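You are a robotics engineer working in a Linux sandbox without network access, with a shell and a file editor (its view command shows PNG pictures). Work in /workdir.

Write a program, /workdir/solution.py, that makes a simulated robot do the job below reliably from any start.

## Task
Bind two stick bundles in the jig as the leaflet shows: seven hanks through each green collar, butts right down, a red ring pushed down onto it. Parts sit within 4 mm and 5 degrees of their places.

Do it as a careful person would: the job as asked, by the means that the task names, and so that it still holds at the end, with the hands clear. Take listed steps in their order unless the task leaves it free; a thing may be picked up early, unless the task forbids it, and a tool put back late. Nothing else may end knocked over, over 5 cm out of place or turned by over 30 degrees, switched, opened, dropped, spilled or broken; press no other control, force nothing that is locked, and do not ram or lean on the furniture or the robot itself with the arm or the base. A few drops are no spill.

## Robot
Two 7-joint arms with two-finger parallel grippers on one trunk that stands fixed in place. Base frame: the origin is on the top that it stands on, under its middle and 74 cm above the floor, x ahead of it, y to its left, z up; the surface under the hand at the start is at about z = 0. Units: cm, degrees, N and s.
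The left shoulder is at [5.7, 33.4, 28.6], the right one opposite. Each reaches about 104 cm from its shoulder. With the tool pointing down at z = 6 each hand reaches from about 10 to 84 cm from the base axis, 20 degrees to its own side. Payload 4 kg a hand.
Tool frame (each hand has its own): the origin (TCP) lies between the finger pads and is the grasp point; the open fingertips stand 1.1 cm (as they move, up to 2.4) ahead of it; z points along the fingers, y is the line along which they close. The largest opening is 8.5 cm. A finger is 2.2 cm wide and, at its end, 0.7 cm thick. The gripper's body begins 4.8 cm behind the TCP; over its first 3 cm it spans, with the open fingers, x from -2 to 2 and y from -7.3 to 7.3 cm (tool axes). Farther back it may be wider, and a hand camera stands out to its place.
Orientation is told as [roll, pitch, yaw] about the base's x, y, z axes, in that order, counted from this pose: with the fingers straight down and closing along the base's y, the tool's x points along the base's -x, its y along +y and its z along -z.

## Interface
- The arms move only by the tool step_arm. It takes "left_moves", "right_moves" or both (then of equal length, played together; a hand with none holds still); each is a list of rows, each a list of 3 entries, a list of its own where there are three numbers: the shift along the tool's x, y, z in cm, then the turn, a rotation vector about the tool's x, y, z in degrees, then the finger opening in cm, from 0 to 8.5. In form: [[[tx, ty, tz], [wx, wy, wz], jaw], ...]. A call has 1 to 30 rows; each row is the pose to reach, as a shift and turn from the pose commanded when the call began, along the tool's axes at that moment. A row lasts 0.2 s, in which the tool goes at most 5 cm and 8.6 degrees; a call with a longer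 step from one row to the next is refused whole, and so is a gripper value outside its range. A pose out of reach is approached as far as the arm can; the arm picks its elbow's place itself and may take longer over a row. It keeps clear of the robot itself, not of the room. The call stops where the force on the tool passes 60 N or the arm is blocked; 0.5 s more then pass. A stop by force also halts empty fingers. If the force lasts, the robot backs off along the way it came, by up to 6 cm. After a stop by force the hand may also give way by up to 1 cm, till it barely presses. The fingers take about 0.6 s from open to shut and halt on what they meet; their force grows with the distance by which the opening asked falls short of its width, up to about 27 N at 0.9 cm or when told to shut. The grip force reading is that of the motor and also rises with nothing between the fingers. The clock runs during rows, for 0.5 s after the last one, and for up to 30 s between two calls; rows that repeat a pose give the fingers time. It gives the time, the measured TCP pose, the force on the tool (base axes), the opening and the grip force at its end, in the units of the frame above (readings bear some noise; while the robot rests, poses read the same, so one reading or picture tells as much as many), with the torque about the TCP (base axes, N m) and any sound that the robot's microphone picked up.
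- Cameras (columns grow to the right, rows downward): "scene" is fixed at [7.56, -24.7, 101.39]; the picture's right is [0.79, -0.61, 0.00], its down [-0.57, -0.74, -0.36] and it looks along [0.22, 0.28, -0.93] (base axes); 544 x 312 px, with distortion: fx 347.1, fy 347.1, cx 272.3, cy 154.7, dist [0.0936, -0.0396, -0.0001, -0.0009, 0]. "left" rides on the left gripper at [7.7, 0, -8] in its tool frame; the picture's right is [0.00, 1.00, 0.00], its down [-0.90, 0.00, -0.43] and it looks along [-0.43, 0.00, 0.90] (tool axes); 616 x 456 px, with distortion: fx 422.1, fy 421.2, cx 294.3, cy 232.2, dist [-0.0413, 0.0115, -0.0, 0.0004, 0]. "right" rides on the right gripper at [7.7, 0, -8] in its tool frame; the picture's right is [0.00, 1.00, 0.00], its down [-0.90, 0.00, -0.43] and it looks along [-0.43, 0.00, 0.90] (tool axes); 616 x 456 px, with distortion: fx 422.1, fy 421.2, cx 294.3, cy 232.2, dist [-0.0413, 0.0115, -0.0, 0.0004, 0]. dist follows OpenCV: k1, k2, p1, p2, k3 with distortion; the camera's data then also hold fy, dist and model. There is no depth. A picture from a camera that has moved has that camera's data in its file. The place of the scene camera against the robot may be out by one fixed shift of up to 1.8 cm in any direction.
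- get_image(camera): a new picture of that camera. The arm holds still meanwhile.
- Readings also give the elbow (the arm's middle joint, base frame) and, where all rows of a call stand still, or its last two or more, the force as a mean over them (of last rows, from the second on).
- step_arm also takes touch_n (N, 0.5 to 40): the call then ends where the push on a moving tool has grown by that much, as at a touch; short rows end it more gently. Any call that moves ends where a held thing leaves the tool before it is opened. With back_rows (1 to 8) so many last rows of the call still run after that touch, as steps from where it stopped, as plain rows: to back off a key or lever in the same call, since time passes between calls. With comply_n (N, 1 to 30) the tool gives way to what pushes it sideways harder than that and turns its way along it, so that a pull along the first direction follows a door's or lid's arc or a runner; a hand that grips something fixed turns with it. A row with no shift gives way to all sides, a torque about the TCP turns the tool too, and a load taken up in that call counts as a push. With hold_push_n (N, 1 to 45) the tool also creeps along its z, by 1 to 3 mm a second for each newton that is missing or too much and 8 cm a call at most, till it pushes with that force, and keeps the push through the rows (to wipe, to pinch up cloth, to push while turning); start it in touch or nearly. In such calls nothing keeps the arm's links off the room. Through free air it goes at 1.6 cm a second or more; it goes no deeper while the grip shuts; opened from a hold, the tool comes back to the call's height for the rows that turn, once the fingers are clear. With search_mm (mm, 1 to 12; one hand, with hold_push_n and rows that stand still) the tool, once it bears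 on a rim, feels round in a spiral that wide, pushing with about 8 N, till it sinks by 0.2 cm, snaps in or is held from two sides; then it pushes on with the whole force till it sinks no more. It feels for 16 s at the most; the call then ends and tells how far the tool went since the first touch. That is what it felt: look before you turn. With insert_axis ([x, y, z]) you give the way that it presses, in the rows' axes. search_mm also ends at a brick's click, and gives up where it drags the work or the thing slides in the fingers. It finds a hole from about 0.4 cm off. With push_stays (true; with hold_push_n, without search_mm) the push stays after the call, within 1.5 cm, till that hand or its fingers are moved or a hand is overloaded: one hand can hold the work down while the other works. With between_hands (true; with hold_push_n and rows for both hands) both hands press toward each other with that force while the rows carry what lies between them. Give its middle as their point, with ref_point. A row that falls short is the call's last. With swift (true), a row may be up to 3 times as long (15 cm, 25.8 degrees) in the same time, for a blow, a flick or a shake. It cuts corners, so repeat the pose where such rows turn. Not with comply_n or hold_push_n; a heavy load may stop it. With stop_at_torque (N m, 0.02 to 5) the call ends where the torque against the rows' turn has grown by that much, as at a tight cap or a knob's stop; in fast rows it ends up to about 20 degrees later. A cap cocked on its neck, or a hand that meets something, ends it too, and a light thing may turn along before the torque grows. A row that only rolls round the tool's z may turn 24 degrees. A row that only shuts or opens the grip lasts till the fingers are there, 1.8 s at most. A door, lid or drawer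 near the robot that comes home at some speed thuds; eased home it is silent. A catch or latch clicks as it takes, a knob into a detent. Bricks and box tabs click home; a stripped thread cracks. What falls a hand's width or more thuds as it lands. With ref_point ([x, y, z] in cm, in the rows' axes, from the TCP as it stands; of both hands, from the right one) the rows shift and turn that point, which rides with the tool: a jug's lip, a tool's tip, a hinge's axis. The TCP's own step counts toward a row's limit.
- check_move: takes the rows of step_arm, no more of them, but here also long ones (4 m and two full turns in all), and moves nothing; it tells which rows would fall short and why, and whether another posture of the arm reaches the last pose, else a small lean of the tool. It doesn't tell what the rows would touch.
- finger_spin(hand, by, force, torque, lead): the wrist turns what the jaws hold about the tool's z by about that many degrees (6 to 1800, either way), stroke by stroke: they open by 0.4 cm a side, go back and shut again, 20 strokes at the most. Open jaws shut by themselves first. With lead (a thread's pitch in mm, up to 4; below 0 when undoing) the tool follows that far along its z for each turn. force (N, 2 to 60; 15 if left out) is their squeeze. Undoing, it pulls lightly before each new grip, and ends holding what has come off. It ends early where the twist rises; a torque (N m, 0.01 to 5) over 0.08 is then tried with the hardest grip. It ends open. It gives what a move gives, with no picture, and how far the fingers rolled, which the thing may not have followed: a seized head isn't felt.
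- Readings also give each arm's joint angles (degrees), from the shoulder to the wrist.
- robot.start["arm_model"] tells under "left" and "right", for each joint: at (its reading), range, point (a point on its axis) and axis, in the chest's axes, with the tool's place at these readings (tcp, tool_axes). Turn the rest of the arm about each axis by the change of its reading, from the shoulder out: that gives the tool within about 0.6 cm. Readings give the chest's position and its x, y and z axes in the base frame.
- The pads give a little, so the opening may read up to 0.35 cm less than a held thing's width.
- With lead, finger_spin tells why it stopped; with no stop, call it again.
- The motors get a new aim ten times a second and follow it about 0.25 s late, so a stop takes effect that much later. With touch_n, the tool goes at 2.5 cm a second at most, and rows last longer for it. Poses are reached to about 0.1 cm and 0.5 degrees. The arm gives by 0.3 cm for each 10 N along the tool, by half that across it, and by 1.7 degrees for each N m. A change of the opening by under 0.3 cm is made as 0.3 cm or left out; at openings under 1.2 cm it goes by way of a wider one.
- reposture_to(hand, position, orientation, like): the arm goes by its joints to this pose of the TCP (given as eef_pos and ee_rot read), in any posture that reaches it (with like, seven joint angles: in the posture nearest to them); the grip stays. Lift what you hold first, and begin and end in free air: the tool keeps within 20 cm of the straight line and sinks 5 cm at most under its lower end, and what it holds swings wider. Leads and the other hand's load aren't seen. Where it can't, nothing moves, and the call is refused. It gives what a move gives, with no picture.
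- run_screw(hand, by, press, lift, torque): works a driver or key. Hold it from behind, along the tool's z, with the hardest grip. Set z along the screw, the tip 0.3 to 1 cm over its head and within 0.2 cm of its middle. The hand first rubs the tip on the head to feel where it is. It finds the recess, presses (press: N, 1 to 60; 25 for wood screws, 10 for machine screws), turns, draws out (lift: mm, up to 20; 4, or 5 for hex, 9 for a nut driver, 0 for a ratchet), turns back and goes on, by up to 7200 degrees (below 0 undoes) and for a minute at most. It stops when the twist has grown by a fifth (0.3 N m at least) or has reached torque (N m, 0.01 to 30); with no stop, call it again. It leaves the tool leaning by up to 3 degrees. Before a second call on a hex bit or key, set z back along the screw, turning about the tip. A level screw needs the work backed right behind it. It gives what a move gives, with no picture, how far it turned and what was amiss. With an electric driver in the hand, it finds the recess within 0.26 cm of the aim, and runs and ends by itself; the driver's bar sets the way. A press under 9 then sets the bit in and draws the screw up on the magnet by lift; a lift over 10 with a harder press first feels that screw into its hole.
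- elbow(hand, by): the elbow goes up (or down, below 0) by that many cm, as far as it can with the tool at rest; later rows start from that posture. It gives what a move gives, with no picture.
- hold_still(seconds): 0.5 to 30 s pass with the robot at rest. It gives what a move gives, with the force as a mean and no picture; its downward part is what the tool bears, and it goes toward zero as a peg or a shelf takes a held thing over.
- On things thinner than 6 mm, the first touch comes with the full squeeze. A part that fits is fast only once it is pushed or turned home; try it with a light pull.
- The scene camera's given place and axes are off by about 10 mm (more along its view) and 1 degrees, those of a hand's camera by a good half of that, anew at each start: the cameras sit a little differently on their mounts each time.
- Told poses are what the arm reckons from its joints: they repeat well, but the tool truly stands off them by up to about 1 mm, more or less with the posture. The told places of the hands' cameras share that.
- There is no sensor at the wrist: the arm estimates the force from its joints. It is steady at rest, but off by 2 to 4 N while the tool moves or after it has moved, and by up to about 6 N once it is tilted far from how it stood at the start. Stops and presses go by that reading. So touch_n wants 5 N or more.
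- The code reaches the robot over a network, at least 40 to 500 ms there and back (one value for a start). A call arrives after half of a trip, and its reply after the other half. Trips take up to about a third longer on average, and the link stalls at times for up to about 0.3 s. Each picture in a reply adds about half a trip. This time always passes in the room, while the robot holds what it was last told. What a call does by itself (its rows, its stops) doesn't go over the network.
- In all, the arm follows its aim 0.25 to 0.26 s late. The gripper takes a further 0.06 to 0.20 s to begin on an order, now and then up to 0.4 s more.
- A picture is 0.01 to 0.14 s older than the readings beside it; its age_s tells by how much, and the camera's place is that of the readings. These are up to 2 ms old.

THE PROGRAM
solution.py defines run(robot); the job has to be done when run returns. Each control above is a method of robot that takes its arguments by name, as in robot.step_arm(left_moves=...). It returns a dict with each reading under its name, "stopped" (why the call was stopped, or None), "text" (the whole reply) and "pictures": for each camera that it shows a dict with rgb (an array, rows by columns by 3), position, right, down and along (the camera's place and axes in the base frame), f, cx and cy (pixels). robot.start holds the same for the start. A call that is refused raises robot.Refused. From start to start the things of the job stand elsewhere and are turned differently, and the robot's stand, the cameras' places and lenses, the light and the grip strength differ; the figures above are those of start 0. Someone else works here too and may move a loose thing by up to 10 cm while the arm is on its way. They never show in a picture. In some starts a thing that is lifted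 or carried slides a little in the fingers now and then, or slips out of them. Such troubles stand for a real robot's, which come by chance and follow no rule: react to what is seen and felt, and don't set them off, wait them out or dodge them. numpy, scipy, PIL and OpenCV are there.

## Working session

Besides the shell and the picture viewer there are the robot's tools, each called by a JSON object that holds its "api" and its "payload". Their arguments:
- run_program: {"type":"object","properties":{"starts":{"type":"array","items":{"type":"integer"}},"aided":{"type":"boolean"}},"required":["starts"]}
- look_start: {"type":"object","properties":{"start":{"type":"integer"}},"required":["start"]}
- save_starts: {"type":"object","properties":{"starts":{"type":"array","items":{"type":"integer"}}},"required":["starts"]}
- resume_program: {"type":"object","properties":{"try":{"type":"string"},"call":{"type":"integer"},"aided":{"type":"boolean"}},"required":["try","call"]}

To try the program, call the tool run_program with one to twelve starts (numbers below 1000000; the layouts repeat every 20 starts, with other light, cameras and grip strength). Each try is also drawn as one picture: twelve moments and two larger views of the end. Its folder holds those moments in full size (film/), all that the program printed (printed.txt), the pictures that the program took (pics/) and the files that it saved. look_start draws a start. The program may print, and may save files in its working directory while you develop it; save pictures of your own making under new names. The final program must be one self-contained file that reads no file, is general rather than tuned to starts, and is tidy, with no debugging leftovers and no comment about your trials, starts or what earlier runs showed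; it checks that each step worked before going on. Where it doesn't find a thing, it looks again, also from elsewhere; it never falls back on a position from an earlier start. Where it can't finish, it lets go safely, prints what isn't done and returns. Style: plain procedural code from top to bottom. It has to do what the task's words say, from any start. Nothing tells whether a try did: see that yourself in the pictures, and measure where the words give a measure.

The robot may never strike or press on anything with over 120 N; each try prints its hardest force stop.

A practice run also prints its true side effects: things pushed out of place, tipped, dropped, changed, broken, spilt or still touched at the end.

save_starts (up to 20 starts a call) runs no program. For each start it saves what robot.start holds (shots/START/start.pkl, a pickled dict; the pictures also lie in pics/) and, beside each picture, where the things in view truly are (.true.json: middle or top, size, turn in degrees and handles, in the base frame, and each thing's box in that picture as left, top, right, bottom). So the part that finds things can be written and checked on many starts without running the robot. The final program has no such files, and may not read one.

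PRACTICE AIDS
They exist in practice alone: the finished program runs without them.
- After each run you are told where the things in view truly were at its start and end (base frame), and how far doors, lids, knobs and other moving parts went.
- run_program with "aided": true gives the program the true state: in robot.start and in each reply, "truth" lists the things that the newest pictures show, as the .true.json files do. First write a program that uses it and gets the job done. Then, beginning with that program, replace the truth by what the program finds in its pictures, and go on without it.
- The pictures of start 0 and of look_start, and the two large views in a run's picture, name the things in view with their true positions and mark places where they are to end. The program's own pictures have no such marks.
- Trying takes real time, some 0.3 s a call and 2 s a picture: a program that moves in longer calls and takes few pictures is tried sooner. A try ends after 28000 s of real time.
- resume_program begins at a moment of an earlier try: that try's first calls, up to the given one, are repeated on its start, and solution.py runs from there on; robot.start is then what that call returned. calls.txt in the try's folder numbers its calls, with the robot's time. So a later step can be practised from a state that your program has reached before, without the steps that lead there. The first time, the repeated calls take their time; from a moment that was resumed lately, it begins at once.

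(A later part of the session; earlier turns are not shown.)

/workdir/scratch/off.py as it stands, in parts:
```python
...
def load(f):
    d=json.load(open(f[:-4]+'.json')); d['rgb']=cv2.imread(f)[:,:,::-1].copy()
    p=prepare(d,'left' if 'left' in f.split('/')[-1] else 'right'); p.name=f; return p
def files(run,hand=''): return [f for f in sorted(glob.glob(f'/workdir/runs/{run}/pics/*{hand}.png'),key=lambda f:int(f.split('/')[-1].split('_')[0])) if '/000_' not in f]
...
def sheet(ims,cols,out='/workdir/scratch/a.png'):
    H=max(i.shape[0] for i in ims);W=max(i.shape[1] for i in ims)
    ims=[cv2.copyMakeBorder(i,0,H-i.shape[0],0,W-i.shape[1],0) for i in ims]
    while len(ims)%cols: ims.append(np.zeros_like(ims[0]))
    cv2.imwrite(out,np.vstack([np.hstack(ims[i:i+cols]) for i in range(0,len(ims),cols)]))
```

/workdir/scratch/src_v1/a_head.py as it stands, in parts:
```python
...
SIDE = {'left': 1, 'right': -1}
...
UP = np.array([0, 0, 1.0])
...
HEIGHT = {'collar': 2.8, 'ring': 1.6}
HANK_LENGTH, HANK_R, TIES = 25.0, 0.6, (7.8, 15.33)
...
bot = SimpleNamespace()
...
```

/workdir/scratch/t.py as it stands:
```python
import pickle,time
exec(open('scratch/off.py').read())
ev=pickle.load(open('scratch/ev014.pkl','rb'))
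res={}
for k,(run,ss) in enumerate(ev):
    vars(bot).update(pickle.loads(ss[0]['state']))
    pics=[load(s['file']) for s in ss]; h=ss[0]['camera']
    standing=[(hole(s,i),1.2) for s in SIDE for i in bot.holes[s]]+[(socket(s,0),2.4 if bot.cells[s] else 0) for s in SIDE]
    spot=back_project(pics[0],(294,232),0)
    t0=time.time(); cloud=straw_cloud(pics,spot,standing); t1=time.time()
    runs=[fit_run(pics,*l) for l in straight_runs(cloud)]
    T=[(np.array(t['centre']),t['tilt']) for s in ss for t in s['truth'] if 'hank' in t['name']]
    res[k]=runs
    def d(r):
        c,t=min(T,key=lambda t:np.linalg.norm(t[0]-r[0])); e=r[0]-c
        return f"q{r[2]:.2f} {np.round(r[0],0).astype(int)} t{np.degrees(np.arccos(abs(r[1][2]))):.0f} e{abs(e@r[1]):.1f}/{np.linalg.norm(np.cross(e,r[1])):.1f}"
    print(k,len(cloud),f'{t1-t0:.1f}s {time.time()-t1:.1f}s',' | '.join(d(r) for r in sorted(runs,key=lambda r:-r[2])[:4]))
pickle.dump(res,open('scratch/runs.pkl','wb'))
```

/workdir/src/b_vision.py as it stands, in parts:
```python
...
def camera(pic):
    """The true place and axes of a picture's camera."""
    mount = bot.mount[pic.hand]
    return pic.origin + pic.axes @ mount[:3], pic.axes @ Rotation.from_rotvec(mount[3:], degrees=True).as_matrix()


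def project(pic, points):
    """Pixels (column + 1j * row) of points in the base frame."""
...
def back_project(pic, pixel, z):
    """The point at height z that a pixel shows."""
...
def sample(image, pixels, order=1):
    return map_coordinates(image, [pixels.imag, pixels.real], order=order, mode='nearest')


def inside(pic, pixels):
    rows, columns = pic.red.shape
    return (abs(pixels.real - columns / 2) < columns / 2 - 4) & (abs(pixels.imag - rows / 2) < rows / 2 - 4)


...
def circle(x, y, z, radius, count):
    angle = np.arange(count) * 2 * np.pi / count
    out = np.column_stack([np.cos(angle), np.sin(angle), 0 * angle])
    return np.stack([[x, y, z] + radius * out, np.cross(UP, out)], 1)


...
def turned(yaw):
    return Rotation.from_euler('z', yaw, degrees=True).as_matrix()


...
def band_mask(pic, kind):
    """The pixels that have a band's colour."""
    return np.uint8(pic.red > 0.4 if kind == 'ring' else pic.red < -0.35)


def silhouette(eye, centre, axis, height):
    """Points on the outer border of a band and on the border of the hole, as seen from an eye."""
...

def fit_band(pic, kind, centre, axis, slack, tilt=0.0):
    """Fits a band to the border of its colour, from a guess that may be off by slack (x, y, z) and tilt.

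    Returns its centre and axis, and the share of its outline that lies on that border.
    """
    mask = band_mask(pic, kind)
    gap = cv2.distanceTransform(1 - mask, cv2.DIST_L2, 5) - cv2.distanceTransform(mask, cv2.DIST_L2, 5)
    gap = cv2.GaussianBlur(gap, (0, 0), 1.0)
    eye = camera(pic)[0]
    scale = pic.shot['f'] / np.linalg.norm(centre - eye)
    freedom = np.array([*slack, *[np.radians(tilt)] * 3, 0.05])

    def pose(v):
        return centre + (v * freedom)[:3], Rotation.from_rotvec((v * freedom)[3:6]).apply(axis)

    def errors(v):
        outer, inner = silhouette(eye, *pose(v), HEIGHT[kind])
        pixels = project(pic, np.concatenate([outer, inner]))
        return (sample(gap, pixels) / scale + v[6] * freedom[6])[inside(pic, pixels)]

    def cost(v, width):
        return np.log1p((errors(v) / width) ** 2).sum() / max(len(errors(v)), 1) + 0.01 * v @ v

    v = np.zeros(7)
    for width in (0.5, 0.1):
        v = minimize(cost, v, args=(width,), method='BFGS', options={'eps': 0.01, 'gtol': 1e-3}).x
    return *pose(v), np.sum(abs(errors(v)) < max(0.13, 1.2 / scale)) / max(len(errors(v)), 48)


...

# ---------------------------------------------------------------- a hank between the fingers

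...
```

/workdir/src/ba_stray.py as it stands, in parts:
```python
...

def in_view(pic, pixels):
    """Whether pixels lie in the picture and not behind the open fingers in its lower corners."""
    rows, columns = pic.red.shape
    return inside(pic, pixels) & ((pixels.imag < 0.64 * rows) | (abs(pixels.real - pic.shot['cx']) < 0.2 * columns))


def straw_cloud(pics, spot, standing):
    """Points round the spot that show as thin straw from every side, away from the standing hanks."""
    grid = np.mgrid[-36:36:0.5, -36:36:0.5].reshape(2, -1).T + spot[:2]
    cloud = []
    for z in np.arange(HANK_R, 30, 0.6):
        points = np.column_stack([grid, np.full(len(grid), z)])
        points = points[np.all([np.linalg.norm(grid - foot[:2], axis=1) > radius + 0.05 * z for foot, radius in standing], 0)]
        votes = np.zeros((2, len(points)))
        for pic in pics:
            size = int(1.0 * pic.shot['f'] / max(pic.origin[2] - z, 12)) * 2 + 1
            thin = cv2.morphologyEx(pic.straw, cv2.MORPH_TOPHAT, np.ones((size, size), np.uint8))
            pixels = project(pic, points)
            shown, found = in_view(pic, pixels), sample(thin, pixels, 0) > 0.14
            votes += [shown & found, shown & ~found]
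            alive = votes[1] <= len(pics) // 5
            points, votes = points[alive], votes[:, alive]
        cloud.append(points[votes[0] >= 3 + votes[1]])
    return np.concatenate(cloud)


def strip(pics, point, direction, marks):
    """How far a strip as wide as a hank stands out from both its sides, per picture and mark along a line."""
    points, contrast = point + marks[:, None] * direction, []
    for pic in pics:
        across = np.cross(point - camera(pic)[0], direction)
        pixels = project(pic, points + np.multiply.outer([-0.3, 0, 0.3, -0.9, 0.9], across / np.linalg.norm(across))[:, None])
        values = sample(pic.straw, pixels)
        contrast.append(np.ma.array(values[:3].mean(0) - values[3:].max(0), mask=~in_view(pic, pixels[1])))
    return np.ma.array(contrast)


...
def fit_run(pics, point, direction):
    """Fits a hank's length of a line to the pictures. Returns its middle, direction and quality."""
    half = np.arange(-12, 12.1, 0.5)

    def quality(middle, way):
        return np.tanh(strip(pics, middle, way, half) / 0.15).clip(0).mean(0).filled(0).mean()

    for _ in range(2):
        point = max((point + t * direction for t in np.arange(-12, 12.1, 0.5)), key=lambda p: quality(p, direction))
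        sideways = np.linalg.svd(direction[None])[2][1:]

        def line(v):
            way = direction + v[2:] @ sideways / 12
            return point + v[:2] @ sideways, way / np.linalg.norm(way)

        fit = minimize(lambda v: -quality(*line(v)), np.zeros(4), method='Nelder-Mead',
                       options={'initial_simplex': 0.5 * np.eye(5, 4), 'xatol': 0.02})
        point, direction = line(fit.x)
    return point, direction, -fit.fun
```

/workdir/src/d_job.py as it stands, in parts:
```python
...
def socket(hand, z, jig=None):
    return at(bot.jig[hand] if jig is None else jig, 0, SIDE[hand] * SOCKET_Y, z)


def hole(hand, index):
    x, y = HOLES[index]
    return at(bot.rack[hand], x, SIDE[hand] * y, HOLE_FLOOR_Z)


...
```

```bash
cd /workdir; python3 - <<'E'
s=open('/workdir/src/ba_stray.py').read()
a=s.index('def in_view'); b=s.index('def strip')
s=s[:a]+'''def blank_out(pic, standing):
    """Marks what tells nothing of a fallen hank: the open fingers, the collars and the standing hanks (balls)."""
    rows, columns = pic.red.shape
    pic.blank = cv2.dilate(band_mask(pic, 'collar'), np.ones((5, 5), np.uint8))
    pic.blank[int(0.64 * rows):, abs(np.arange(columns) - pic.shot['cx']) > 0.2 * columns] = 1
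    eye, axes = camera(pic)
    for pixel, depth, radius in zip(project(pic, standing[:, :3]), (standing[:, :3] - eye) @ axes[:, 2], standing[:, 3]):
        cv2.circle(pic.blank, (int(pixel.real), int(pixel.imag)), int(radius * pic.shot['f'] / max(depth, 5)), 1, -1)


def in_view(pic, pixels):
    return inside(pic, pixels) & (sample(pic.blank, pixels, 0) == 0)


def straw_cloud(pics, spot):
    """Points round the spot that show as thin straw from every side."""
    grid = np.mgrid[-36:36:0.5, -36:36:0.5].reshape(2, -1).T + spot[:2]
    cloud = []
    for z in np.arange(HANK_R, 30, 0.6):
        points, votes = np.column_stack([grid, np.full(len(grid), z)]), np.zeros((2, len(grid)))
        for pic in pics:
            size = int(pic.shot['f'] / max(pic.origin[2] - z, 12)) * 2 + 1
            thin = cv2.morphologyEx(pic.straw, cv2.MORPH_TOPHAT, np.ones((size, size), np.uint8))
            pixels = project(pic, points)
            shown, found = in_view(pic, pixels), sample(thin, pixels, 0) > 0.14
            votes += [shown & found, shown & ~found]
            alive = votes[1] <= len(pics) // 5
            points, votes = points[alive], votes[:, alive]
        cloud.append(points[votes[0] >= 2 + 2 * votes[1]])
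    return np.concatenate(cloud)


'''+s[b:]
s=s.replace("return np.tanh(strip(pics, middle, way, half) / 0.15).clip(0).mean(0).filled(0).mean()",
"""shown = np.tanh(strip(pics, middle, way, half) / 0.15).clip(0)
        return np.mean(shown.sum(0).filled(0) / np.maximum(shown.count(0), 2))""")
open('/workdir/src/ba_stray.py','w').write(s)
s=open('/workdir/scratch/t.py').read()
s=s.replace("    standing=[(hole(s,i),1.2) for s in SIDE for i in bot.holes[s]]+[(socket(s,0),2.4 if bot.cells[s] else 0) for s in SIDE]",
"""    standing=np.concatenate([np.linspace([*hole(s,i)+3*UP,.8],[*hole(s,i)+[.6,0,25],1.6],40) for s in SIDE for i in bot.holes[s]]+[np.linspace([*socket(s,5),r],[*socket(s,26),r+.4],30) for s in SIDE for r in [2.1 if bot.cells[s]>1 else .8] if bot.cells[s]]+[np.zeros((0,4))])
    for p in pics: blank_out(p,standing)""").replace("spot,standing)","spot)")
s=s.replace("""    print(k,len(cloud),f'{t1-t0:.1f}s {time.time()-t1:.1f}s',' | '.join(d(r) for r in sorted(runs,key=lambda r:-r[2])[:4]))""",
"""    u=[]
    for r in sorted(runs,key=lambda r:-r[2]):
        if all(np.linalg.norm(r[0]-o[0])>2 for o in u): u.append(r)
    res[k]=u
    print(k,len(cloud),' | '.join(d(r) for r in u if .3<r[2] and (r[2]<.8 or r[1][2]**2>.1)), sum(r[2]>.8 for r in u))""")
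open('/workdir/scratch/t.py','w').write(s)
E
timeout 570 python3 scratch/t.py 2>&1 | cut -c1-170
```

```text
0 968 q0.48 [52 -4  8] t30 e4.4/16.7 | q0.41 [49 12  7] t23 e5.3/14.7 1
1 1071 q0.59 [53 -6  6] t26 e14.0/13.1 | q0.42 [54  2  5] t32 e17.6/12.8 | q0.37 [46 12 16] t20 e2.8/13.1 2
2 1555 q0.67 [ 16 -10  12] t54 e5.7/10.0 | q0.59 [55  3  3] t31 e20.4/12.8 3
3 2305 q0.94 [ 9 -6  3] t41 e2.5/6.0 | q0.92 [11 -7  5] t32 e2.1/6.2 | q0.90 [13 -9  8] t33 e5.3/5.3 6
4 4072 q0.79 [42 25 14] t1 e0.7/0.2 | q0.49 [39 48 13] t55 e11.5/8.0 | q0.49 [34 35 24] t46 e5.3/10.8 | q0.48 [44 33 25] t42 e8.9/7.6 | q0.44 [33 45 18] t31 e2.0/14.2 | q
5 3136 q0.67 [25 -4 10] t83 e0.4/9.4 | q0.56 [ 22 -13  14] t21 e12.3/6.0 3
6 4568 q0.77 [22 -6 13] t47 e8.2/9.2 | q0.54 [20 -7 15] t37 e0.8/14.2 | q0.48 [23 47 17] t39 e1.1/23.4 3
7 323 q0.69 [ 42 -18  15] t1 e1.3/0.1 | q0.34 [58 -7  8] t15 e7.5/18.3 0
8 672 q0.64 [ 42 -18  14] t0 e1.2/0.1 | q0.57 [ 55 -14  13] t34 e6.8/11.1 1
9 627 q0.72 [ 42 -18  14] t1 e0.5/0.1 | q0.64 [ 42 -32  15] t1 e1.3/0.2 | q0.49 [59 -6  2] t17 e16.4/16.1 | q0.48 [ 57 -15  14] t14 e2.9/15.0 1
10 1157  2
11 3199 q0.48 [27 47 20] t31 e1.6/36.5 | q0.41 [25 47 14] t56 e17.2/28.4 2
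12 928 q0.64 [ 51 -10   7] t31 e10.4/16.5 | q0.45 [53 -3  3] t29 e16.6/20.9 | q0.42 [ 62 -10  -1] t35 e18.5/24.4 | q0.42 [44  9 11] t22 e6.9/11.0 1
13 747 q0.82 [ 33 -23  15] t20 e0.4/0.2 | q0.79 [11 10  0] t49 e2.3/3.5 | q0.75 [16  9  6] t47 e10.2/2.6 1
14 335 q0.82 [ 33 -22  15] t21 e0.7/0.2 | q0.68 [ 32 -30  15] t1 e1.3/0.1 | q0.53 [ 51 -11  11] t19 e9.4/19.3 1
15 1584 q0.74 [32 17 15] t0 e1.7/0.1 | q0.58 [52 -3  4] t27 e16.2/18.0 | q0.48 [26 38 21] t40 e0.5/15.0 | q0.38 [29 41 12] t52 e10.8/9.6 | q0.34 [22 29 27] t23 e14.3/10.3
16 1389 q0.77 [31 17 15] t4 e1.8/0.0 | q0.56 [29  2 11] t35 e0.1/0.3 | q0.47 [51 -3  7] t30 e16.8/15.0 | q0.47 [ 52 -10   7] t30 e16.2/14.8 | q0.37 [45  8  8] t22 e5.2/16
17 1861 q0.79 [31 17 15] t4 e1.2/0.1 | q0.77 [8 7 1] t84 e0.5/0.1 | q0.53 [28  2 10] t34 e0.5/0.2 | q0.51 [ 48 -10  13] t33 e9.5/14.2 | q0.37 [31 26  5] t26 e6.4/9.2 1
18 843 q0.44 [ 53 -16   8] t19 e9.1/13.4 | q0.39 [60 -9  5] t28 e7.9/22.3 | q0.39 [46 -1 16] t34 e8.2/13.7 | q0.35 [ 36 -12  19] t1 e16.8/0.2 1
19 878 q0.72 [ 27 -24  13] t1 e0.1/0.1 | q0.51 [54 -9  4] t24 e4.9/16.8 | q0.47 [-5 -1 -2] t21 e26.5/31.8 1
20 957 q0.77 [ 27 -24  12] t0 e0.7/0.1 | q0.67 [ 37 -30  14] t1 e1.1/0.1 1
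21 1720 q0.45 [ 2 -4 11] t33 e1.2/20.4 3
22 2272 q0.80 [ 24 -19   2] t90 e0.1/0.2 | q0.58 [ 49 -11  13] t33 e3.2/16.2 3
23 3066 q0.66 [ 20 -11  11] t21 e11.0/1.8 4
24 3190 q0.78 [ 25 -17   3] t86 e0.3/0.2 | q0.73 [ 23 -19   2] t88 e0.3/0.3 | q0.70 [ 18 -13   1] t89 e0.4/0.3 | q0.51 [ 25 -16   6] t76 e0.2/2.8 2
25 618 q0.46 [55  3  1] t24 e19.5/15.1 | q0.42 [52 -5  6] t29 e15.3/11.8 | q0.42 [ 6 -6 19] t35 e8.4/21.9 1
26 1140 q0.59 [55 -5  0] t21 e20.4/14.0 | q0.57 [ 24 -19  13] t39 e7.9/10.7 2
27 1650  3
28 2723 q0.77 [ 27 -15  17] t21 e1.8/11.7 4
29 3376 q0.77 [ 28 -16  17] t19 e1.5/12.7 5
30 4383 q0.77 [24 -8 10] t23 e7.3/3.7 | q0.76 [ 27 -15  19] t25 e2.9/12.3 | q0.74 [27 -7  1] t90 e0.1/0.4 | q0.71 [ 30 -11  16] t23 e1.5/6.7 2
31 823 q0.42 [42 -1 25] t23 e7.0/11.6 | q0.36 [ 52 -18   2] t23 e7.6/18.7 | q0.35 [ 54 -10   2] t20 e5.7/18.1 1
32 895 q0.58 [ 35 -16  14] t1 e0.5/0.2 | q0.45 [ 58 -13   8] t34 e17.1/17.1 | q0.41 [44 -1 21] t23 e3.1/12.1 | q0.33 [ 54 -10   1] t18 e7.0/18.2 1
33 1652 q0.66 [ 35 -16  14] t0 e0.4/0.2 | q0.66 [ 41 -33  15] t3 e1.4/0.1 2
34 1546 q0.62 [33 -3  9] t45 e0.6/0.1 | q0.51 [53 -9  7] t32 e4.8/17.5 | q0.48 [ 46 -16  14] t29 e4.8/9.0 2
35 2019 q0.60 [32 -3  9] t42 e0.7/0.3 | q0.52 [ 46 -16  14] t31 e5.1/8.5 3
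36 2565 q0.62 [33 -3  9] t44 e0.4/0.2 | q0.35 [ 16 -13   4] t86 e1.1/3.7 3
37 5815 q0.67 [28 -2 24] t34 e5.6/11.0 | q0.52 [38 35 21] t39 e0.3/14.1 | q0.50 [29 37 17] t39 e7.5/16.1 | q0.50 [26 37 18] t43 e8.7/17.3 | q0.49 [41 32 19] t48 e0.9/9.3 
```

```bash
cd /workdir; python3 - <<'E'
s=open('/workdir/src/ba_stray.py').read()
s=s.replace("votes[0] >= 2 + 2 * votes[1]","votes[0] >= 3 + votes[1]")
s=s.replace("""    return point, direction, -fit.fun
""","""    shown = np.tanh(strip(pics, point, direction, half) / 0.15).clip(0)
    return point, direction, np.mean((shown.sum(0).filled(0) - 1.5).clip(0) / (np.maximum(shown.count(0), 3) - 1.5))
""")
open('/workdir/src/ba_stray.py','w').write(s)
s=open('/workdir/scratch/t.py').read()
s=s.replace("if .3<r[2] and (r[2]<.8 or r[1][2]**2>.1)), sum(r[2]>.8 for r in u))","if .15<r[2] and -1<r[0][2]-12.5*abs(r[1][2])<8 and (r[2]<.7 or r[1][2]**2>.1)), sum(r[2]>.7 for r in u))")
open('/workdir/scratch/t.py','w').write(s)
E
timeout 570 python3 scratch/t.py 2>&1 | cut -c1-170
```

```text
0 464  1
1 700  2
2 1227 q0.54 [ 20 -15   7] t55 e1.7/6.9 3
3 1416 q0.25 [ 25 -12   5] t72 e1.7/6.9 | q0.25 [ 17 -12   9] t75 e0.1/8.9 3
4 390 q0.64 [42 25 14] t1 e0.7/0.2 | q0.37 [24 -2  1] t86 e3.2/0.3 0
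5 1799 q0.68 [ 19 -12   1] t89 e0.0/0.1 3
6 951 q0.51 [23 -1  1] t89 e4.1/0.1 | q0.47 [28 -5  1] t86 e1.7/0.1 | q0.47 [42 25 14] t0 e1.2/0.2 1
7 184 q0.47 [ 42 -18  14] t1 e1.2/0.1 0
8 483 q0.42 [ 42 -18  14] t0 e1.2/0.1 1
9 450 q0.49 [ 42 -18  14] t1 e0.6/0.1 | q0.44 [ 42 -32  15] t1 e1.3/0.2 1
10 723 q0.57 [ 20 -17   1] t89 e0.0/0.2 1
11 341  1
12 426  1
13 240 q0.61 [ 33 -23  15] t20 e0.6/0.1 0
14 212 q0.69 [ 33 -22  14] t21 e0.9/0.2 | q0.50 [ 32 -30  15] t1 e1.4/0.1 0
15 425 q0.60 [32 17 15] t0 e1.3/0.1 1
16 597 q0.49 [29  2 11] t35 e0.2/0.2 1
17 866 q0.64 [8 7 0] t86 e0.3/0.2 | q0.43 [29  2 11] t35 e0.2/0.2 1
18 523  1
19 587 q0.56 [ 27 -24  13] t1 e0.1/0.1 1
20 855 q0.65 [ 27 -24  12] t0 e0.7/0.1 | q0.48 [ 37 -30  14] t1 e0.8/0.1 1
21 1323  3
22 2005  4
23 1650 q0.70 [ 18 -13   1] t87 e0.2/0.5 2
24 2527 q0.62 [ 18 -13   1] t90 e0.3/0.2 | q0.59 [ 25 -17   3] t88 e0.0/0.3 3
25 443 q0.21 [50 -5 12] t21 e6.8/14.0 1
26 911 q0.40 [ 29 -15  11] t21 e10.8/0.7 2
27 1439  3
28 1389 q0.66 [ 19 -11   2] t86 e0.5/0.4 | q0.63 [ 17 -14   1] t89 e0.0/0.4 | q0.48 [ 30 -20   1] t87 e0.5/0.2 1
29 2360 q0.70 [ 19 -12   2] t85 e0.3/0.2 | q0.38 [29 -8  4] t66 e0.4/4.2 3
30 2660 q0.65 [28 -5  1] t90 e0.2/0.3 | q0.61 [ 17 -15   1] t90 e0.3/0.4 | q0.47 [ 19 -12   2] t85 e0.3/0.4 1
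31 681  1
32 748 q0.32 [ 35 -16  15] t1 e1.0/0.2 1
33 400 q0.39 [ 35 -16  14] t0 e0.4/0.2 | q0.27 [ 41 -33  14] t3 e0.9/0.1 0
34 1030 q0.50 [32 -3  9] t45 e0.8/0.2 2
35 1433 q0.47 [33 -3  9] t44 e0.0/0.3 3
36 1826 q0.46 [33 -3  9] t44 e0.4/0.1 | q0.24 [ 16 -10   3] t76 e0.2/2.8 2
37 999 q0.68 [37 22 15] t0 e1.5/0.1 0
```

```bash
cd /workdir; cat > scratch/fin.py <<'E'
import pickle,time
exec(open('/workdir/scratch/off.py').read())
ev=pickle.load(open('/workdir/scratch/ev014.pkl','rb'))
def setup(k):
    run,ss=ev[k]
    vars(bot).update(pickle.loads(ss[0]['state']))
    pics=[load(s['file']) for s in ss]
    standing=np.concatenate([np.linspace([*hole(s,i)+3*UP,.8],[*hole(s,i)+[.6,0,25],1.6],40) for s in SIDE for i in bot.holes[s]]+[np.linspace([*socket(s,5),r],[*socket(s,26),r+.4],30) for s in SIDE for r in [2.1 if bot.cells[s]>1 else .8] if bot.cells[s]]+[np.zeros((0,4))])
    for p in pics: blank_out(p,standing)
    T=[np.array(t['centre']) for s in ss for t in s['truth'] if 'hank' in t['name']]
    return pics,T
E
cat > scratch/t1.py <<'E'
exec(open('scratch/fin.py').read())
res=pickle.load(open('scratch/runs.pkl','rb'))
ims=[]
for k in (0,8,11,12,18,25,31,13,16,34):
    pics,T=setup(k); p,d,q=res[k][0 if k not in (16,34) else [abs(r[1][2])>.6 and abs(r[1][2])<.9 for r in res[k]].index(True)]
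    c=min(T,key=lambda t:np.linalg.norm(t-p)); p=p+d*((c-p)@d)
    drop=back_project(pics[0],(294,232),0)
    if (abs(d[2])<.3 and np.linalg.norm(p+d-drop)<np.linalg.norm(p-d-drop)) or d[2]<-.3: d=-d
    t=np.arange(-15,15,.05); im=np.zeros((120,600,3),np.uint8)
    pr=strip(pics,p,d,t)
    cen=lambda f:np.ma.array([sample(f(pic),project(pic,p+t[:,None]*d)) for pic in pics],mask=pr.mask)
    y=cen(lambda pic:pic.yellow).mean(0)
    for v,col in ((pr.mean(0),(0,255,0)),(y-y.min(),(0,255,255))):
        cv2.polylines(im,[np.int32(np.c_[np.arange(600),115-130*v.filled(0)])],False,col)
    for m in (0,7.8,15.33,25): cv2.line(im,(int((m+2.5)*20),0),(int((m+2.5)*20),20),(0,0,255))
    pic=pics[int(pr.count(1).argmax())]; a=np.cross(p-camera(pic)[0],d); a/=np.linalg.norm(a)
    U=project(pic,p+t[None,:,None]*d+np.arange(-1,1,.05)[:,None,None]*a)
    crop=np.dstack([sample(pic.shot['rgb'][...,c],U) for c in (2,1,0)])
    ims.append(np.vstack([crop,im]))
sheet(ims,2)
E
python3 scratch/t1.py
```

```text
(no output)
```

View /workdir/scratch/a.png

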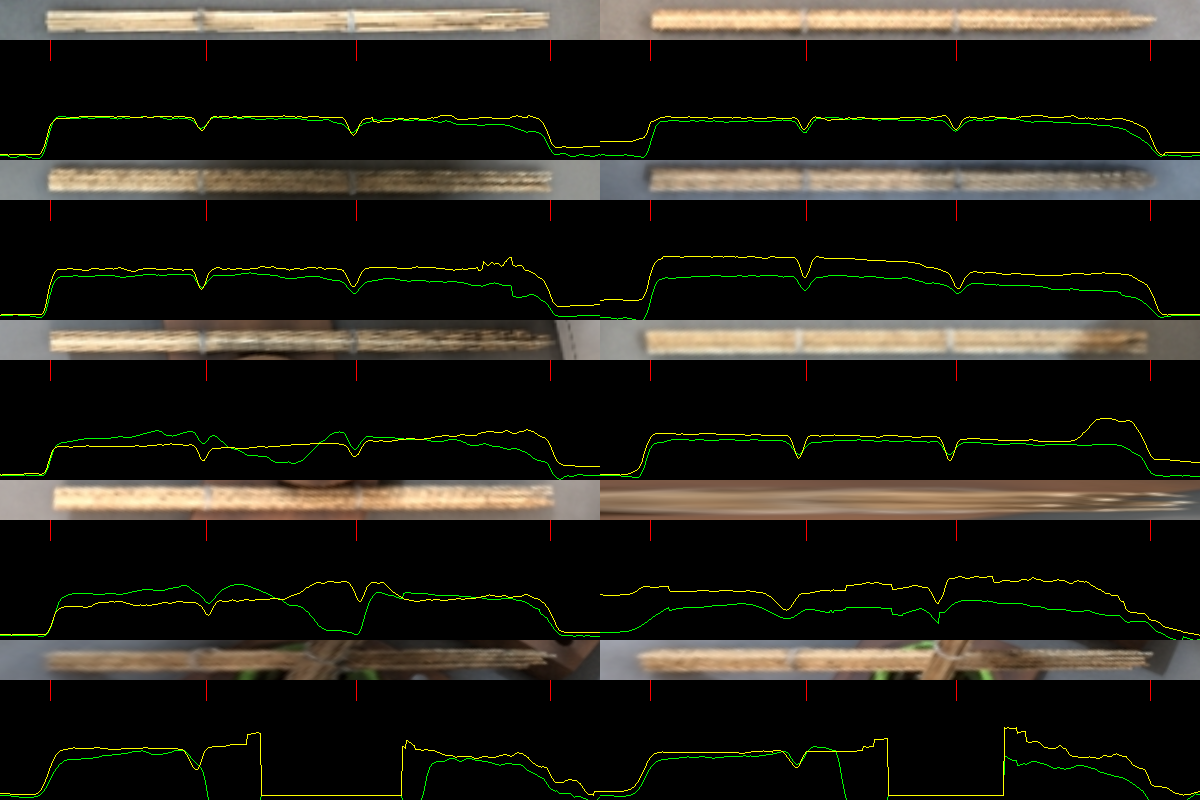

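```bash
cd /workdir; python3 - <<'E'
s=open('/workdir/src/ba_stray.py').read()
s+='''

def hank_ends(pics, middle, direction):
    """The top of the hank that lies along a line, and its direction to the butt, from its ends and its ties."""
    marks = np.arange(-20, 20, 0.05)
    contrast, straw = strip(pics, middle, direction, marks), []
    for pic in pics:
        toward = np.cross(direction, np.cross(camera(pic)[0] - middle, direction))
        surface = middle + marks[:, None] * direction + HANK_R * toward / np.linalg.norm(toward)
        straw.append(sample(pic.yellow, project(pic, surface)))
    rise, dip = (np.tanh(np.ma.array(slope, mask=contrast.mask).mean(0).filled(0)) for slope in (
        gaussian_filter1d(contrast.data.clip(0, 0.4), 6, order=1) / 0.015, gaussian_filter1d(straw, 5, order=2) / 0.002))

    def score(centre, sign):
        butt, *ties, top = centre + sign * (HANK_LENGTH / 2 - np.array([0, *TIES, HANK_LENGTH]))
        return (np.interp(ties, marks, dip).sum() + sign * (0.5 * np.interp(top, marks, rise) - np.interp(butt, marks, rise))
                - 0.02 * centre ** 2)

    signs = (-1, 1) if abs(direction[2]) < 0.4 else (-np.sign(direction[2]),)
    centre, sign = max(product(np.arange(-6, 6, 0.05), signs), key=lambda pair: score(*pair))
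    note('ends', centre, score(centre, sign), max(score(c, -sign) for c in np.arange(-6, 6, 0.05)))
    return middle + (centre - sign * HANK_LENGTH / 2) * direction, sign * direction
'''
open('/workdir/src/ba_stray.py','w').write(s)
E
cat > scratch/t1.py <<'E'
exec(open('scratch/fin.py').read())
res=pickle.load(open('scratch/runs.pkl','rb'))
def note(*a): global N; N=a
seen=[]
for k in range(38):
    pics,T=setup(k); out=[]
    for p,d,q in res[k]:
        if q<.3: continue
        top,down=hank_ends(pics,p,d); m=top+12.5*down
        c=min(T,key=lambda t:np.linalg.norm(t-m))
        if np.linalg.norm(c-m)>5 or any(np.linalg.norm(c-o)<.3 for o in seen) and abs(down[2])<.4: continue
        seen.append(c)
        out.append(f"q{q:.2f} t{np.degrees(np.arccos(-down[2])):.0f} az{np.degrees(np.arctan2(down[1],down[0])):.0f} e{(m-c)@down:.1f}/{np.linalg.norm(np.cross(m-c,down)):.1f} s{N[2]:.1f}/{N[3]:.1f}")
    print(k,' | '.join(out))
E
python3 scratch/t1.py
```

```text
0 q0.88 t90 az87 e0.2/0.1 s2.6/1.6
1 q0.85 t90 az-42 e0.1/0.1 s2.3/1.5
2 q0.91 t90 az88 e0.1/0.1 s2.6/1.6 | q0.86 t90 az-56 e0.1/0.0 s2.5/1.6
3 q0.83 t91 az-81 e0.1/0.1 s2.3/1.9
4 q0.64 t1 az141 e-0.1/0.2 s1.1/0.9 | q0.37 t94 az88 e0.5/0.3 s2.4/1.9
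5 q0.87 t89 az92 e0.3/0.1 s2.7/1.7
6 q0.86 t90 az59 e0.2/0.1 s2.4/1.5 | q0.47 t0 az31 e0.0/0.2 s1.5/1.4
7 q0.47 t1 az-171 e0.0/0.1 s0.9/0.7
8 q0.89 t91 az-55 e0.1/0.2 s2.2/1.3 | q0.42 t0 az49 e0.0/0.1 s1.4/1.1
9 q0.49 t1 az68 e-0.1/0.1 s0.9/0.6 | q0.44 t1 az-64 e-0.0/0.2 s0.9/0.7
10 q0.93 t86 az-164 e0.2/0.1 s2.7/1.6 | q0.57 t91 az-37 e-0.0/0.2 s2.3/1.4
11 q0.85 t92 az71 e0.2/0.1 s2.7/1.8
12 q0.84 t91 az11 e0.1/0.2 s2.5/1.6
13 q0.61 t20 az1 e0.0/0.1 s2.1/1.6
14 q0.69 t21 az-8 e0.0/0.2 s2.1/1.5 | q0.50 t1 az-165 e-0.1/0.1 s0.9/0.8
15 q0.60 t0 az152 e-0.1/0.1 s1.1/1.0
16 q0.49 t35 az-173 e-0.0/0.2 s1.7/0.9
17 q0.75 t90 az167 e0.2/0.2 s2.2/1.3 | q0.64 t94 az10 e0.0/0.2 s2.0/1.2 | q0.43 t35 az-173 e-0.1/0.2 s1.7/0.7
18 q0.85 t91 az173 e0.2/0.1 s2.4/1.6
19 q0.56 t1 az-68 e-0.1/0.1 s1.1/1.0
20 q0.65 t0 az-45 e-0.1/0.1 s1.4/1.3 | q0.48 t1 az-101 e-0.1/0.1 s0.9/0.7
21 q0.90 t91 az-42 e0.3/0.2 s2.6/1.8 | q0.89 t91 az-19 e0.2/0.2 s2.6/1.9
22 q0.78 t90 az-19 e0.2/0.2 s2.2/1.2 | q0.76 t91 az-41 e0.2/0.0 s2.7/1.7 | q0.71 t90 az-78 e0.2/0.2 s2.6/1.7
23 q0.91 t91 az26 e-0.1/0.1 s2.6/1.8
24 q0.84 t90 az-178 e0.2/0.1 s2.8/1.8 | q0.59 t92 az89 e0.0/0.3 s2.6/1.4
25 q0.88 t91 az-26 e0.4/0.3 s2.6/1.7
26 q0.87 t90 az-25 e0.3/0.2 s2.5/1.4 | q0.79 t88 az-137 e0.0/0.5 s2.2/1.3
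27 q0.81 t95 az-63 e0.4/0.2 s2.7/1.8 | q0.74 t90 az-25 e0.3/0.1 s1.6/0.9 | q0.55 t14 az-36 e-1.1/1.0 s0.2/0.3
28 q0.48 t87 az-134 e0.3/0.2 s2.5/1.5
29 q0.90 t91 az95 e0.0/0.4 s2.5/1.6 | q0.87 t91 az91 e-0.1/0.5 s2.4/1.4 | q0.78 t92 az-26 e0.2/0.7 s2.6/1.7 | q0.70 t95 az-78 e0.2/0.2 s2.0/1.2
30 q0.76 t91 az145 e0.1/0.4 s2.7/1.6 | q0.65 t90 az92 e-0.0/0.3 s2.4/1.7
31 q0.90 t90 az-162 e-0.0/0.2 s2.5/1.6
32 q0.32 t1 az-35 e-0.0/0.2 s1.0/0.8
33 q0.39 t0 az119 e-0.2/0.2 s1.2/1.0
34 q0.90 t90 az102 e-0.0/0.1 s2.5/1.6 | q0.50 t45 az-178 e0.1/0.2 s1.7/0.9
35 q0.89 t89 az105 e-0.0/0.2 s2.7/1.9 | q0.86 t91 az103 e0.1/0.3 s2.5/1.6 | q0.70 t91 az-170 e0.1/0.2 s2.6/1.5 | q0.47 t44 az-178 e-0.1/0.3 s1.6/0.8
36 q0.84 t90 az96 e-0.1/0.1 s2.3/2.0 | q0.79 t89 az-168 e0.1/0.3 s2.6/1.4 | q0.46 t44 az-177 e0.0/0.1 s1.6/0.9
37 q0.68 t0 az-60 e-0.0/0.1 s1.3/0.8
```

```bash
cd /workdir; python3 - <<'E'
def sub(f,pairs):
    s=open(f).read()
    for a,b in pairs:
        assert s.count(a)==1,(f,a,s.count(a))
        s=s.replace(a,b)
    open(f,'w').write(s)
s=open('src/b_vision.py').read()
a=s.index('def fit_band'); b=s.index('# ---------------------------------------------------------------- a hank between')
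s=s[:a]+'''def fit_band(pics, kind, centre, axis, slack, tilt=0.0):
    """Fits a band to the border of its colour, from a guess that may be off by slack (x, y, z) and tilt.

    Returns its centre and axis, and the share of its outline that lies on that border in the two best pictures.
    """
    sights = []
    for pic in pics:
        mask, eye = band_mask(pic, kind), camera(pic)[0]
        gap = cv2.distanceTransform(1 - mask, cv2.DIST_L2, 5) - cv2.distanceTransform(mask, cv2.DIST_L2, 5)
        sights.append((pic, eye, cv2.GaussianBlur(gap, (0, 0), 1.0), pic.shot['f'] / np.linalg.norm(centre - eye)))
    freedom = np.array([*slack, *[np.radians(tilt)] * 3, 0.05])

    def pose(v):
        return centre + (v * freedom)[:3], Rotation.from_rotvec((v * freedom)[3:6]).apply(axis)

    def errors(v):
        band = pose(v)
        for pic, eye, gap, scale in sights:
            pixels = project(pic, np.concatenate(silhouette(eye, *band, HEIGHT[kind])))
            yield (sample(gap, pixels) / scale + v[6] * freedom[6])[inside(pic, pixels)], max(0.13, 1.2 / scale)

    def cost(v, spread):
        return sum(np.log1p((error / spread) ** 2).sum() / max(len(error), 1) for error, _ in errors(v)) + 0.01 * v @ v

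    v = np.zeros(7)
    for spread in (0.5, 0.1):
        v = minimize(cost, v, args=(spread,), method='BFGS', options={'eps': 0.01, 'gtol': 1e-3}).x
    shares = sorted(np.sum(abs(error) < allowed) / max(len(error), 48) for error, allowed in errors(v))
    centre, axis = pose(v)
    return centre, axis * np.copysign(1, axis[2]), np.mean(shares[-2:])


def patches(pic, kind):
    """The middles of the patches of a band's colour, with the pieces that hanks cut off joined up."""
    mask = cv2.morphologyEx(band_mask(pic, kind), cv2.MORPH_CLOSE, np.ones((13, 13), np.uint8))
    boxes = cv2.connectedComponentsWithStats(mask)[2][1:]
    return [(x + wide / 2, y + high / 2) for x, y, wide, high, area in boxes if area > 100 and max(wide, high) < 200]


def find_bands(pics, kind):
    """The bands of a kind that several pictures show, however they lie, as (centre, axis, quality)."""
    cover = [cv2.GaussianBlur(band_mask(pic, kind).astype(np.float32), (0, 0), 14) for pic in pics]
    tried, found = [], []
    for pic in pics:
        for pixel in patches(pic, kind):
            ray = np.array([back_project(pic, pixel, z) for z in np.arange(1, 28, 0.5)])
            covered = np.array([sample(image, project(p, ray)) * inside(p, project(p, ray)) for p, image in zip(pics, cover)])
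            best = (np.sqrt(covered).sum(0) - 0.01 * ray[:, 2]).argmax()
            showing = [p for p, amount in zip(pics, covered[:, best]) if amount > 0.05]
            if not showing or any(np.linalg.norm(ray[best] - other) < 3 for other in tried):
                continue
            fits = [fit_band(showing, kind, ray[best], UP, (1, 1, 2))]
            if fits[0][2] < 0.85:
                fits += [fit_band(showing, kind, ray[best], turned(yaw) @ [np.sin(tilt), 0, np.cos(tilt)], (1, 1, 2), 20)
                         for tilt, yaws in ((0.5, (0, 90, 180, 270)), (1.5, (0, 45, 90, 135))) for yaw in yaws]
            centre, axis, quality = max(fits, key=lambda fit: fit[2] + 0.05 * (fit is fits[0]))
            note('band', kind, ray[best], len(showing), centre, axis, quality, fits[0][2])
            tried.append(ray[best])
            if all(np.linalg.norm(centre - other) > 1.5 for other, _, _ in found):
                found.append((centre, axis, quality))
    return found


'''+s[b:]
open('src/b_vision.py','w').write(s)
E
cat > scratch/t2.py <<'E'
import pickle,time,sys
exec(open('scratch/off.py').read())
for run in sys.argv[1:]:
    shots=pickle.load(open(f'runs/{run}/shots.pkl','rb')); fs=[f for f in files(run) if 'scene' not in f]
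    for i,s in enumerate(shots[:-1]):
        if abs(s['position'][2]-55)<.5 and abs(shots[i+1]['position'][2]-55)<.5 and shots[i+1]['camera']==s['camera']:
            vars(bot).update(pickle.loads(s['state'])); pics=[load(f) for f in fs[i:i+2]]
            t=time.time(); print(run,i)
            for kind in HEIGHT: find_bands(pics,kind)
            print(round(time.time()-t,1))
E
python3 scratch/t2.py 015_start100 015_start108 2>&1 | cut -c1-150
```

```text
015_start100 16
band collar [12.71 -1.74  4.  ] 2 [12.01 -1.66  1.42] [0. 0. 1.] 0.79 0.79
band collar [  6.94 -11.05   1.  ] 2 [  7.15 -11.22   1.65] [0.79 0.27 0.55] 0.6 0.55
band collar [11.96 -1.75  1.  ] 2 [11.95 -1.67  1.26] [-0.1   0.01  1.  ] 0.85 0.79
band ring [22.72 24.95  1.  ] 1 [22.52 25.86 -0.81] [0. 0. 1.] 1.0 1.0
band ring [65.51 -2.17  1.  ] 1 [70.48 -2.82 -6.17] [ 0.91 -0.02  0.42] 0.56 0.45
band ring [ 20.39 -27.95   1.  ] 2 [ 20.3  -28.     0.71] [0. 0. 1.] 0.74 0.74
band ring [-11.66  -9.71   1.  ] 1 [-11.6   -9.69   0.73] [-0.48 -0.02  0.88] 0.15 0.0
band ring [-11.45 -21.26   1.  ] 1 [-10.65 -20.37   2.8 ] [-0.84  0.01  0.54] 0.52 0.0
band ring [ 20.78 -28.07   4.5 ] 2 [ 20.3  -27.97   0.74] [-0.01  0.03  1.  ] 0.77 0.5
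17.9
015_start100 20
band collar [12.32 -1.7   2.5 ] 2 [11.99 -1.65  1.4 ] [0. 0. 1.] 0.81 0.81
band collar [ 17.78 -16.63   1.  ] 2 [ 17.86 -16.4    1.46] [0. 0. 1.] 0.83 0.83
band ring [22.72 24.89  1.  ] 1 [22.53 25.9  -0.93] [0. 0. 1.] 0.99 0.99
band ring [65.56 -2.21  1.  ] 1 [69.76 -3.04 -5.24] [ 0.9  -0.06  0.43] 0.52 0.42
band ring [-11.59  -9.72   1.  ] 1 [-13.36  -9.41   1.63] [-0.19 -0.53  0.83] 0.12 0.0
band ring [-11.46 -20.95   1.  ] 1 [-12.5  -20.86   3.8 ] [0. 0. 1.] 0.0 0.0
band ring [ 20.37 -27.95   1.  ] 1 [ 20.14 -27.85  -0.51] [0. 0. 1.] 0.97 0.97
8.6
015_start100 25
band collar [ 29.52 -17.04   1.  ] 1 [ 29.86 -19.22  -7.34] [-0.13  0.95  0.27] 0.91 0.7
band collar [11.79 -1.43  1.  ] 1 [11.3  -1.62 -1.22] [0. 0. 1.] 0.91 0.91
band collar [50.13 56.48  1.  ] 1 [46.98 59.57 -1.93] [ 0.93 -0.01  0.36] 0.4 0.19
band collar [45.86 56.56  1.  ] 1 [46.12 58.36  0.36] [ 0.95 -0.01  0.32] 0.38 0.2
band collar [41.03 56.57  1.  ] 1 [42.39 58.47 -2.69] [0. 0. 1.] 0.31 0.31
band collar [21.8  56.58  1.  ] 1 [21.03 59.35 -4.38] [-0.02  0.07  1.  ] 0.34 0.18
band collar [16.91 56.61  1.  ] 1 [18.19 57.55  0.06] [-0.03  0.9   0.43] 0.31 0.19
band collar [36.21 56.67  1.  ] 1 [36.34 55.79  5.13] [-0.28  0.95  0.17] 0.31 0.0
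band collar [31.41 56.65  1.  ] 1 [33.26 57.33  1.57] [-0.53  0.78  0.33] 0.33 0.16
band collar [26.54 56.64  1.  ] 1 [25.37 57.88  2.  ] [-0.61 -0.12  0.78] 0.29 0.21
band ring [ 20.32 -26.36   1.  ] 1 [ 20.2  -27.96   0.24] [0. 0. 1.] 0.79 0.79
band ring [-13.1   -5.17   1.  ] 1 [-13.72  -5.02   0.62] [-0.18  0.52  0.83] 0.35 0.14
band ring [-13.14   9.64   1.  ] 2 [-15.5   10.51  -2.1 ] [-0.22 -0.36  0.91] 0.28 0.12
band ring [22.67 25.34  1.  ] 2 [22.71 25.16  1.08] [-0.    0.07  1.  ] 0.88 0.81
band ring [-13.04  13.09   1.  ] 1 [-13.32  13.17   1.17] [-0.1  -0.51  0.86] 0.51 0.0
band ring [-13.03  25.59   1.  ] 1 [-13.5   25.98   1.56] [-0.18 -0.96  0.22] 0.52 0.08
23.9
015_start108 16
band collar [18.36 -6.14  1.  ] 2 [18.38 -6.04  1.31] [0. 0. 1.] 0.91 0.91
band collar [ 22.73 -13.73   1.  ] 2 [ 22.71 -13.56   1.41] [0. 0. 1.] 0.91 0.91
band ring [28.29 18.02  1.  ] 1 [28.22 18.61 -0.37] [0. 0. 1.] 1.0 1.0
band ring [-8.12  5.37  1.  ] 1 [-8.64  5.98  1.05] [-0.27 -0.96  0.02] 0.54 0.26
band ring [-8.9 -6.5  1. ] 1 [-10.09  -5.9   -1.16] [ 0.99 -0.09  0.06] 0.32 0.0
band ring [ 15.74 -29.22   1.  ] 2 [ 15.6  -29.53   0.79] [0. 0. 1.] 0.84 0.84
band ring [ -8.11 -17.98   1.  ] 1 [ -9.11 -18.04   0.38] [-0.71  0.54  0.44] 0.31 0.12
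7.6
015_start108 21
band collar [ 35.07 -17.49   1.  ] 1 [ 35.   -17.26   1.69] [0. 0. 1.] 0.93 0.93
band collar [18.07 -6.13  1.  ] 1 [18.   -6.39 -0.34] [0. 0. 1.] 0.96 0.96
band collar [45.95 56.51  1.  ] 1 [45.96 56.26  3.8 ] [-0.25  0.96  0.13] 0.31 0.19
band collar [41.11 56.46  1.  ] 1 [41.25 56.12  4.13] [-0.27  0.94  0.2 ] 0.33 0.0
band collar [36.35 56.49  1.  ] 1 [38.37 56.43  2.13] [0.03 0.93 0.38] 0.38 0.17
band collar [31.48 56.53  1.  ] 1 [28.81 57.69  1.01] [-0.52  0.76  0.38] 0.35 0.15
band collar [26.62 56.52  1.  ] 1 [24.61 57.88  0.71] [0.53 0.77 0.37] 0.38 0.21
band collar [21.88 56.47  1.  ] 1 [21.73 58.65 -0.04] [-1.   -0.04  0.07] 0.38 0.25
band ring [ 15.52 -27.49   1.  ] 1 [ 15.61 -27.48   0.93] [ 0.03 -0.48  0.88] 0.25 0.0
band ring [-11.58  -5.47   1.  ] 1 [-11.53  -6.09   1.01] [-0.16 -0.95  0.26] 0.75 0.18
band ring [-10.32   6.83   1.  ] 2 [-13.17   9.83  -2.12] [-0.22 -0.97  0.07] 0.69 0.18
band ring [28.07 18.19  1.  ] 2 [28.08 18.09  0.91] [0. 0. 1.] 0.8 0.8
band ring [-10.39  17.79   1.  ] 1 [-9.5  12.99  3.18] [-0.18 -0.96  0.2 ] 0.46 0.3
18.3
015_start108 40
band collar [ 34.98 -17.06   1.  ] 1 [ 34.95 -17.4    1.06] [0. 0. 1.] 0.52 0.52
band collar [34.78 -2.33  1.  ] 1 [34.83 -2.31 -1.08] [ 0.66 -0.34  0.67] 0.58 0.24
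band collar [55.59 56.38  1.  ] 1 [57.04 58.03 -1.43] [0. 0. 1.] 0.23 0.23
band ring [ 15.56 -27.38   1.  ] 1 [ 15.57 -29.11   1.45] [ 0.09 -0.14  0.99] 0.31 0.0
band ring [-11.41  -5.4    1.  ] 1 [-11.94  -6.3    0.32] [-0.18 -0.94  0.29] 0.71 0.2
band ring [-10.19   6.73   1.  ] 2 [-12.78   9.67  -1.62] [-0.24 -0.97  0.06] 0.67 0.13
band ring [-10.2   17.44   1.  ] 1 [-9.85 13.63  4.91] [-0.09 -0.8   0.59] 0.44 0.28
band ring [28.06 18.13  1.  ] 1 [28.13 17.61 -0.91] [0. 0. 1.] 0.93 0.93
10.6
015_start108 61
band collar [33.39 -2.6   2.  ] 2 [34.38 -2.32  5.32] [0. 0. 1.] 0.23 0.23
band collar [ 36.4  -15.61   1.  ] 2 [ 35.29 -15.52  -0.7 ] [-0.17 -0.96  0.2 ] 0.41 0.17
band collar [ 32.53 -11.13  17.5 ] 2 [32.48 -9.51 19.  ] [0. 0. 1.] 0.15 0.15
band ring [-8.2   5.34  1.  ] 1 [-8.53  5.85  0.65] [0.26 0.97 0.  ] 0.52 0.12
band ring [34.77 -1.9   1.  ] 1 [34.91 -1.79  3.6 ] [-0.5   0.1   0.86] 0.51 0.31
band ring [-9.08 -6.54  1.  ] 1 [-9.5  -6.39  1.86] [-0.47  0.09  0.88] 0.35 0.12
band ring [ -7.96 -18.05   1.  ] 1 [ -7.95 -18.05   0.94] [-0.33  0.06  0.94] 0.34 0.23
band ring [ 15.69 -29.52   1.  ] 1 [ 15.32 -29.41  -0.44] [0. 0. 1.] 1.0 1.0
13.9
```

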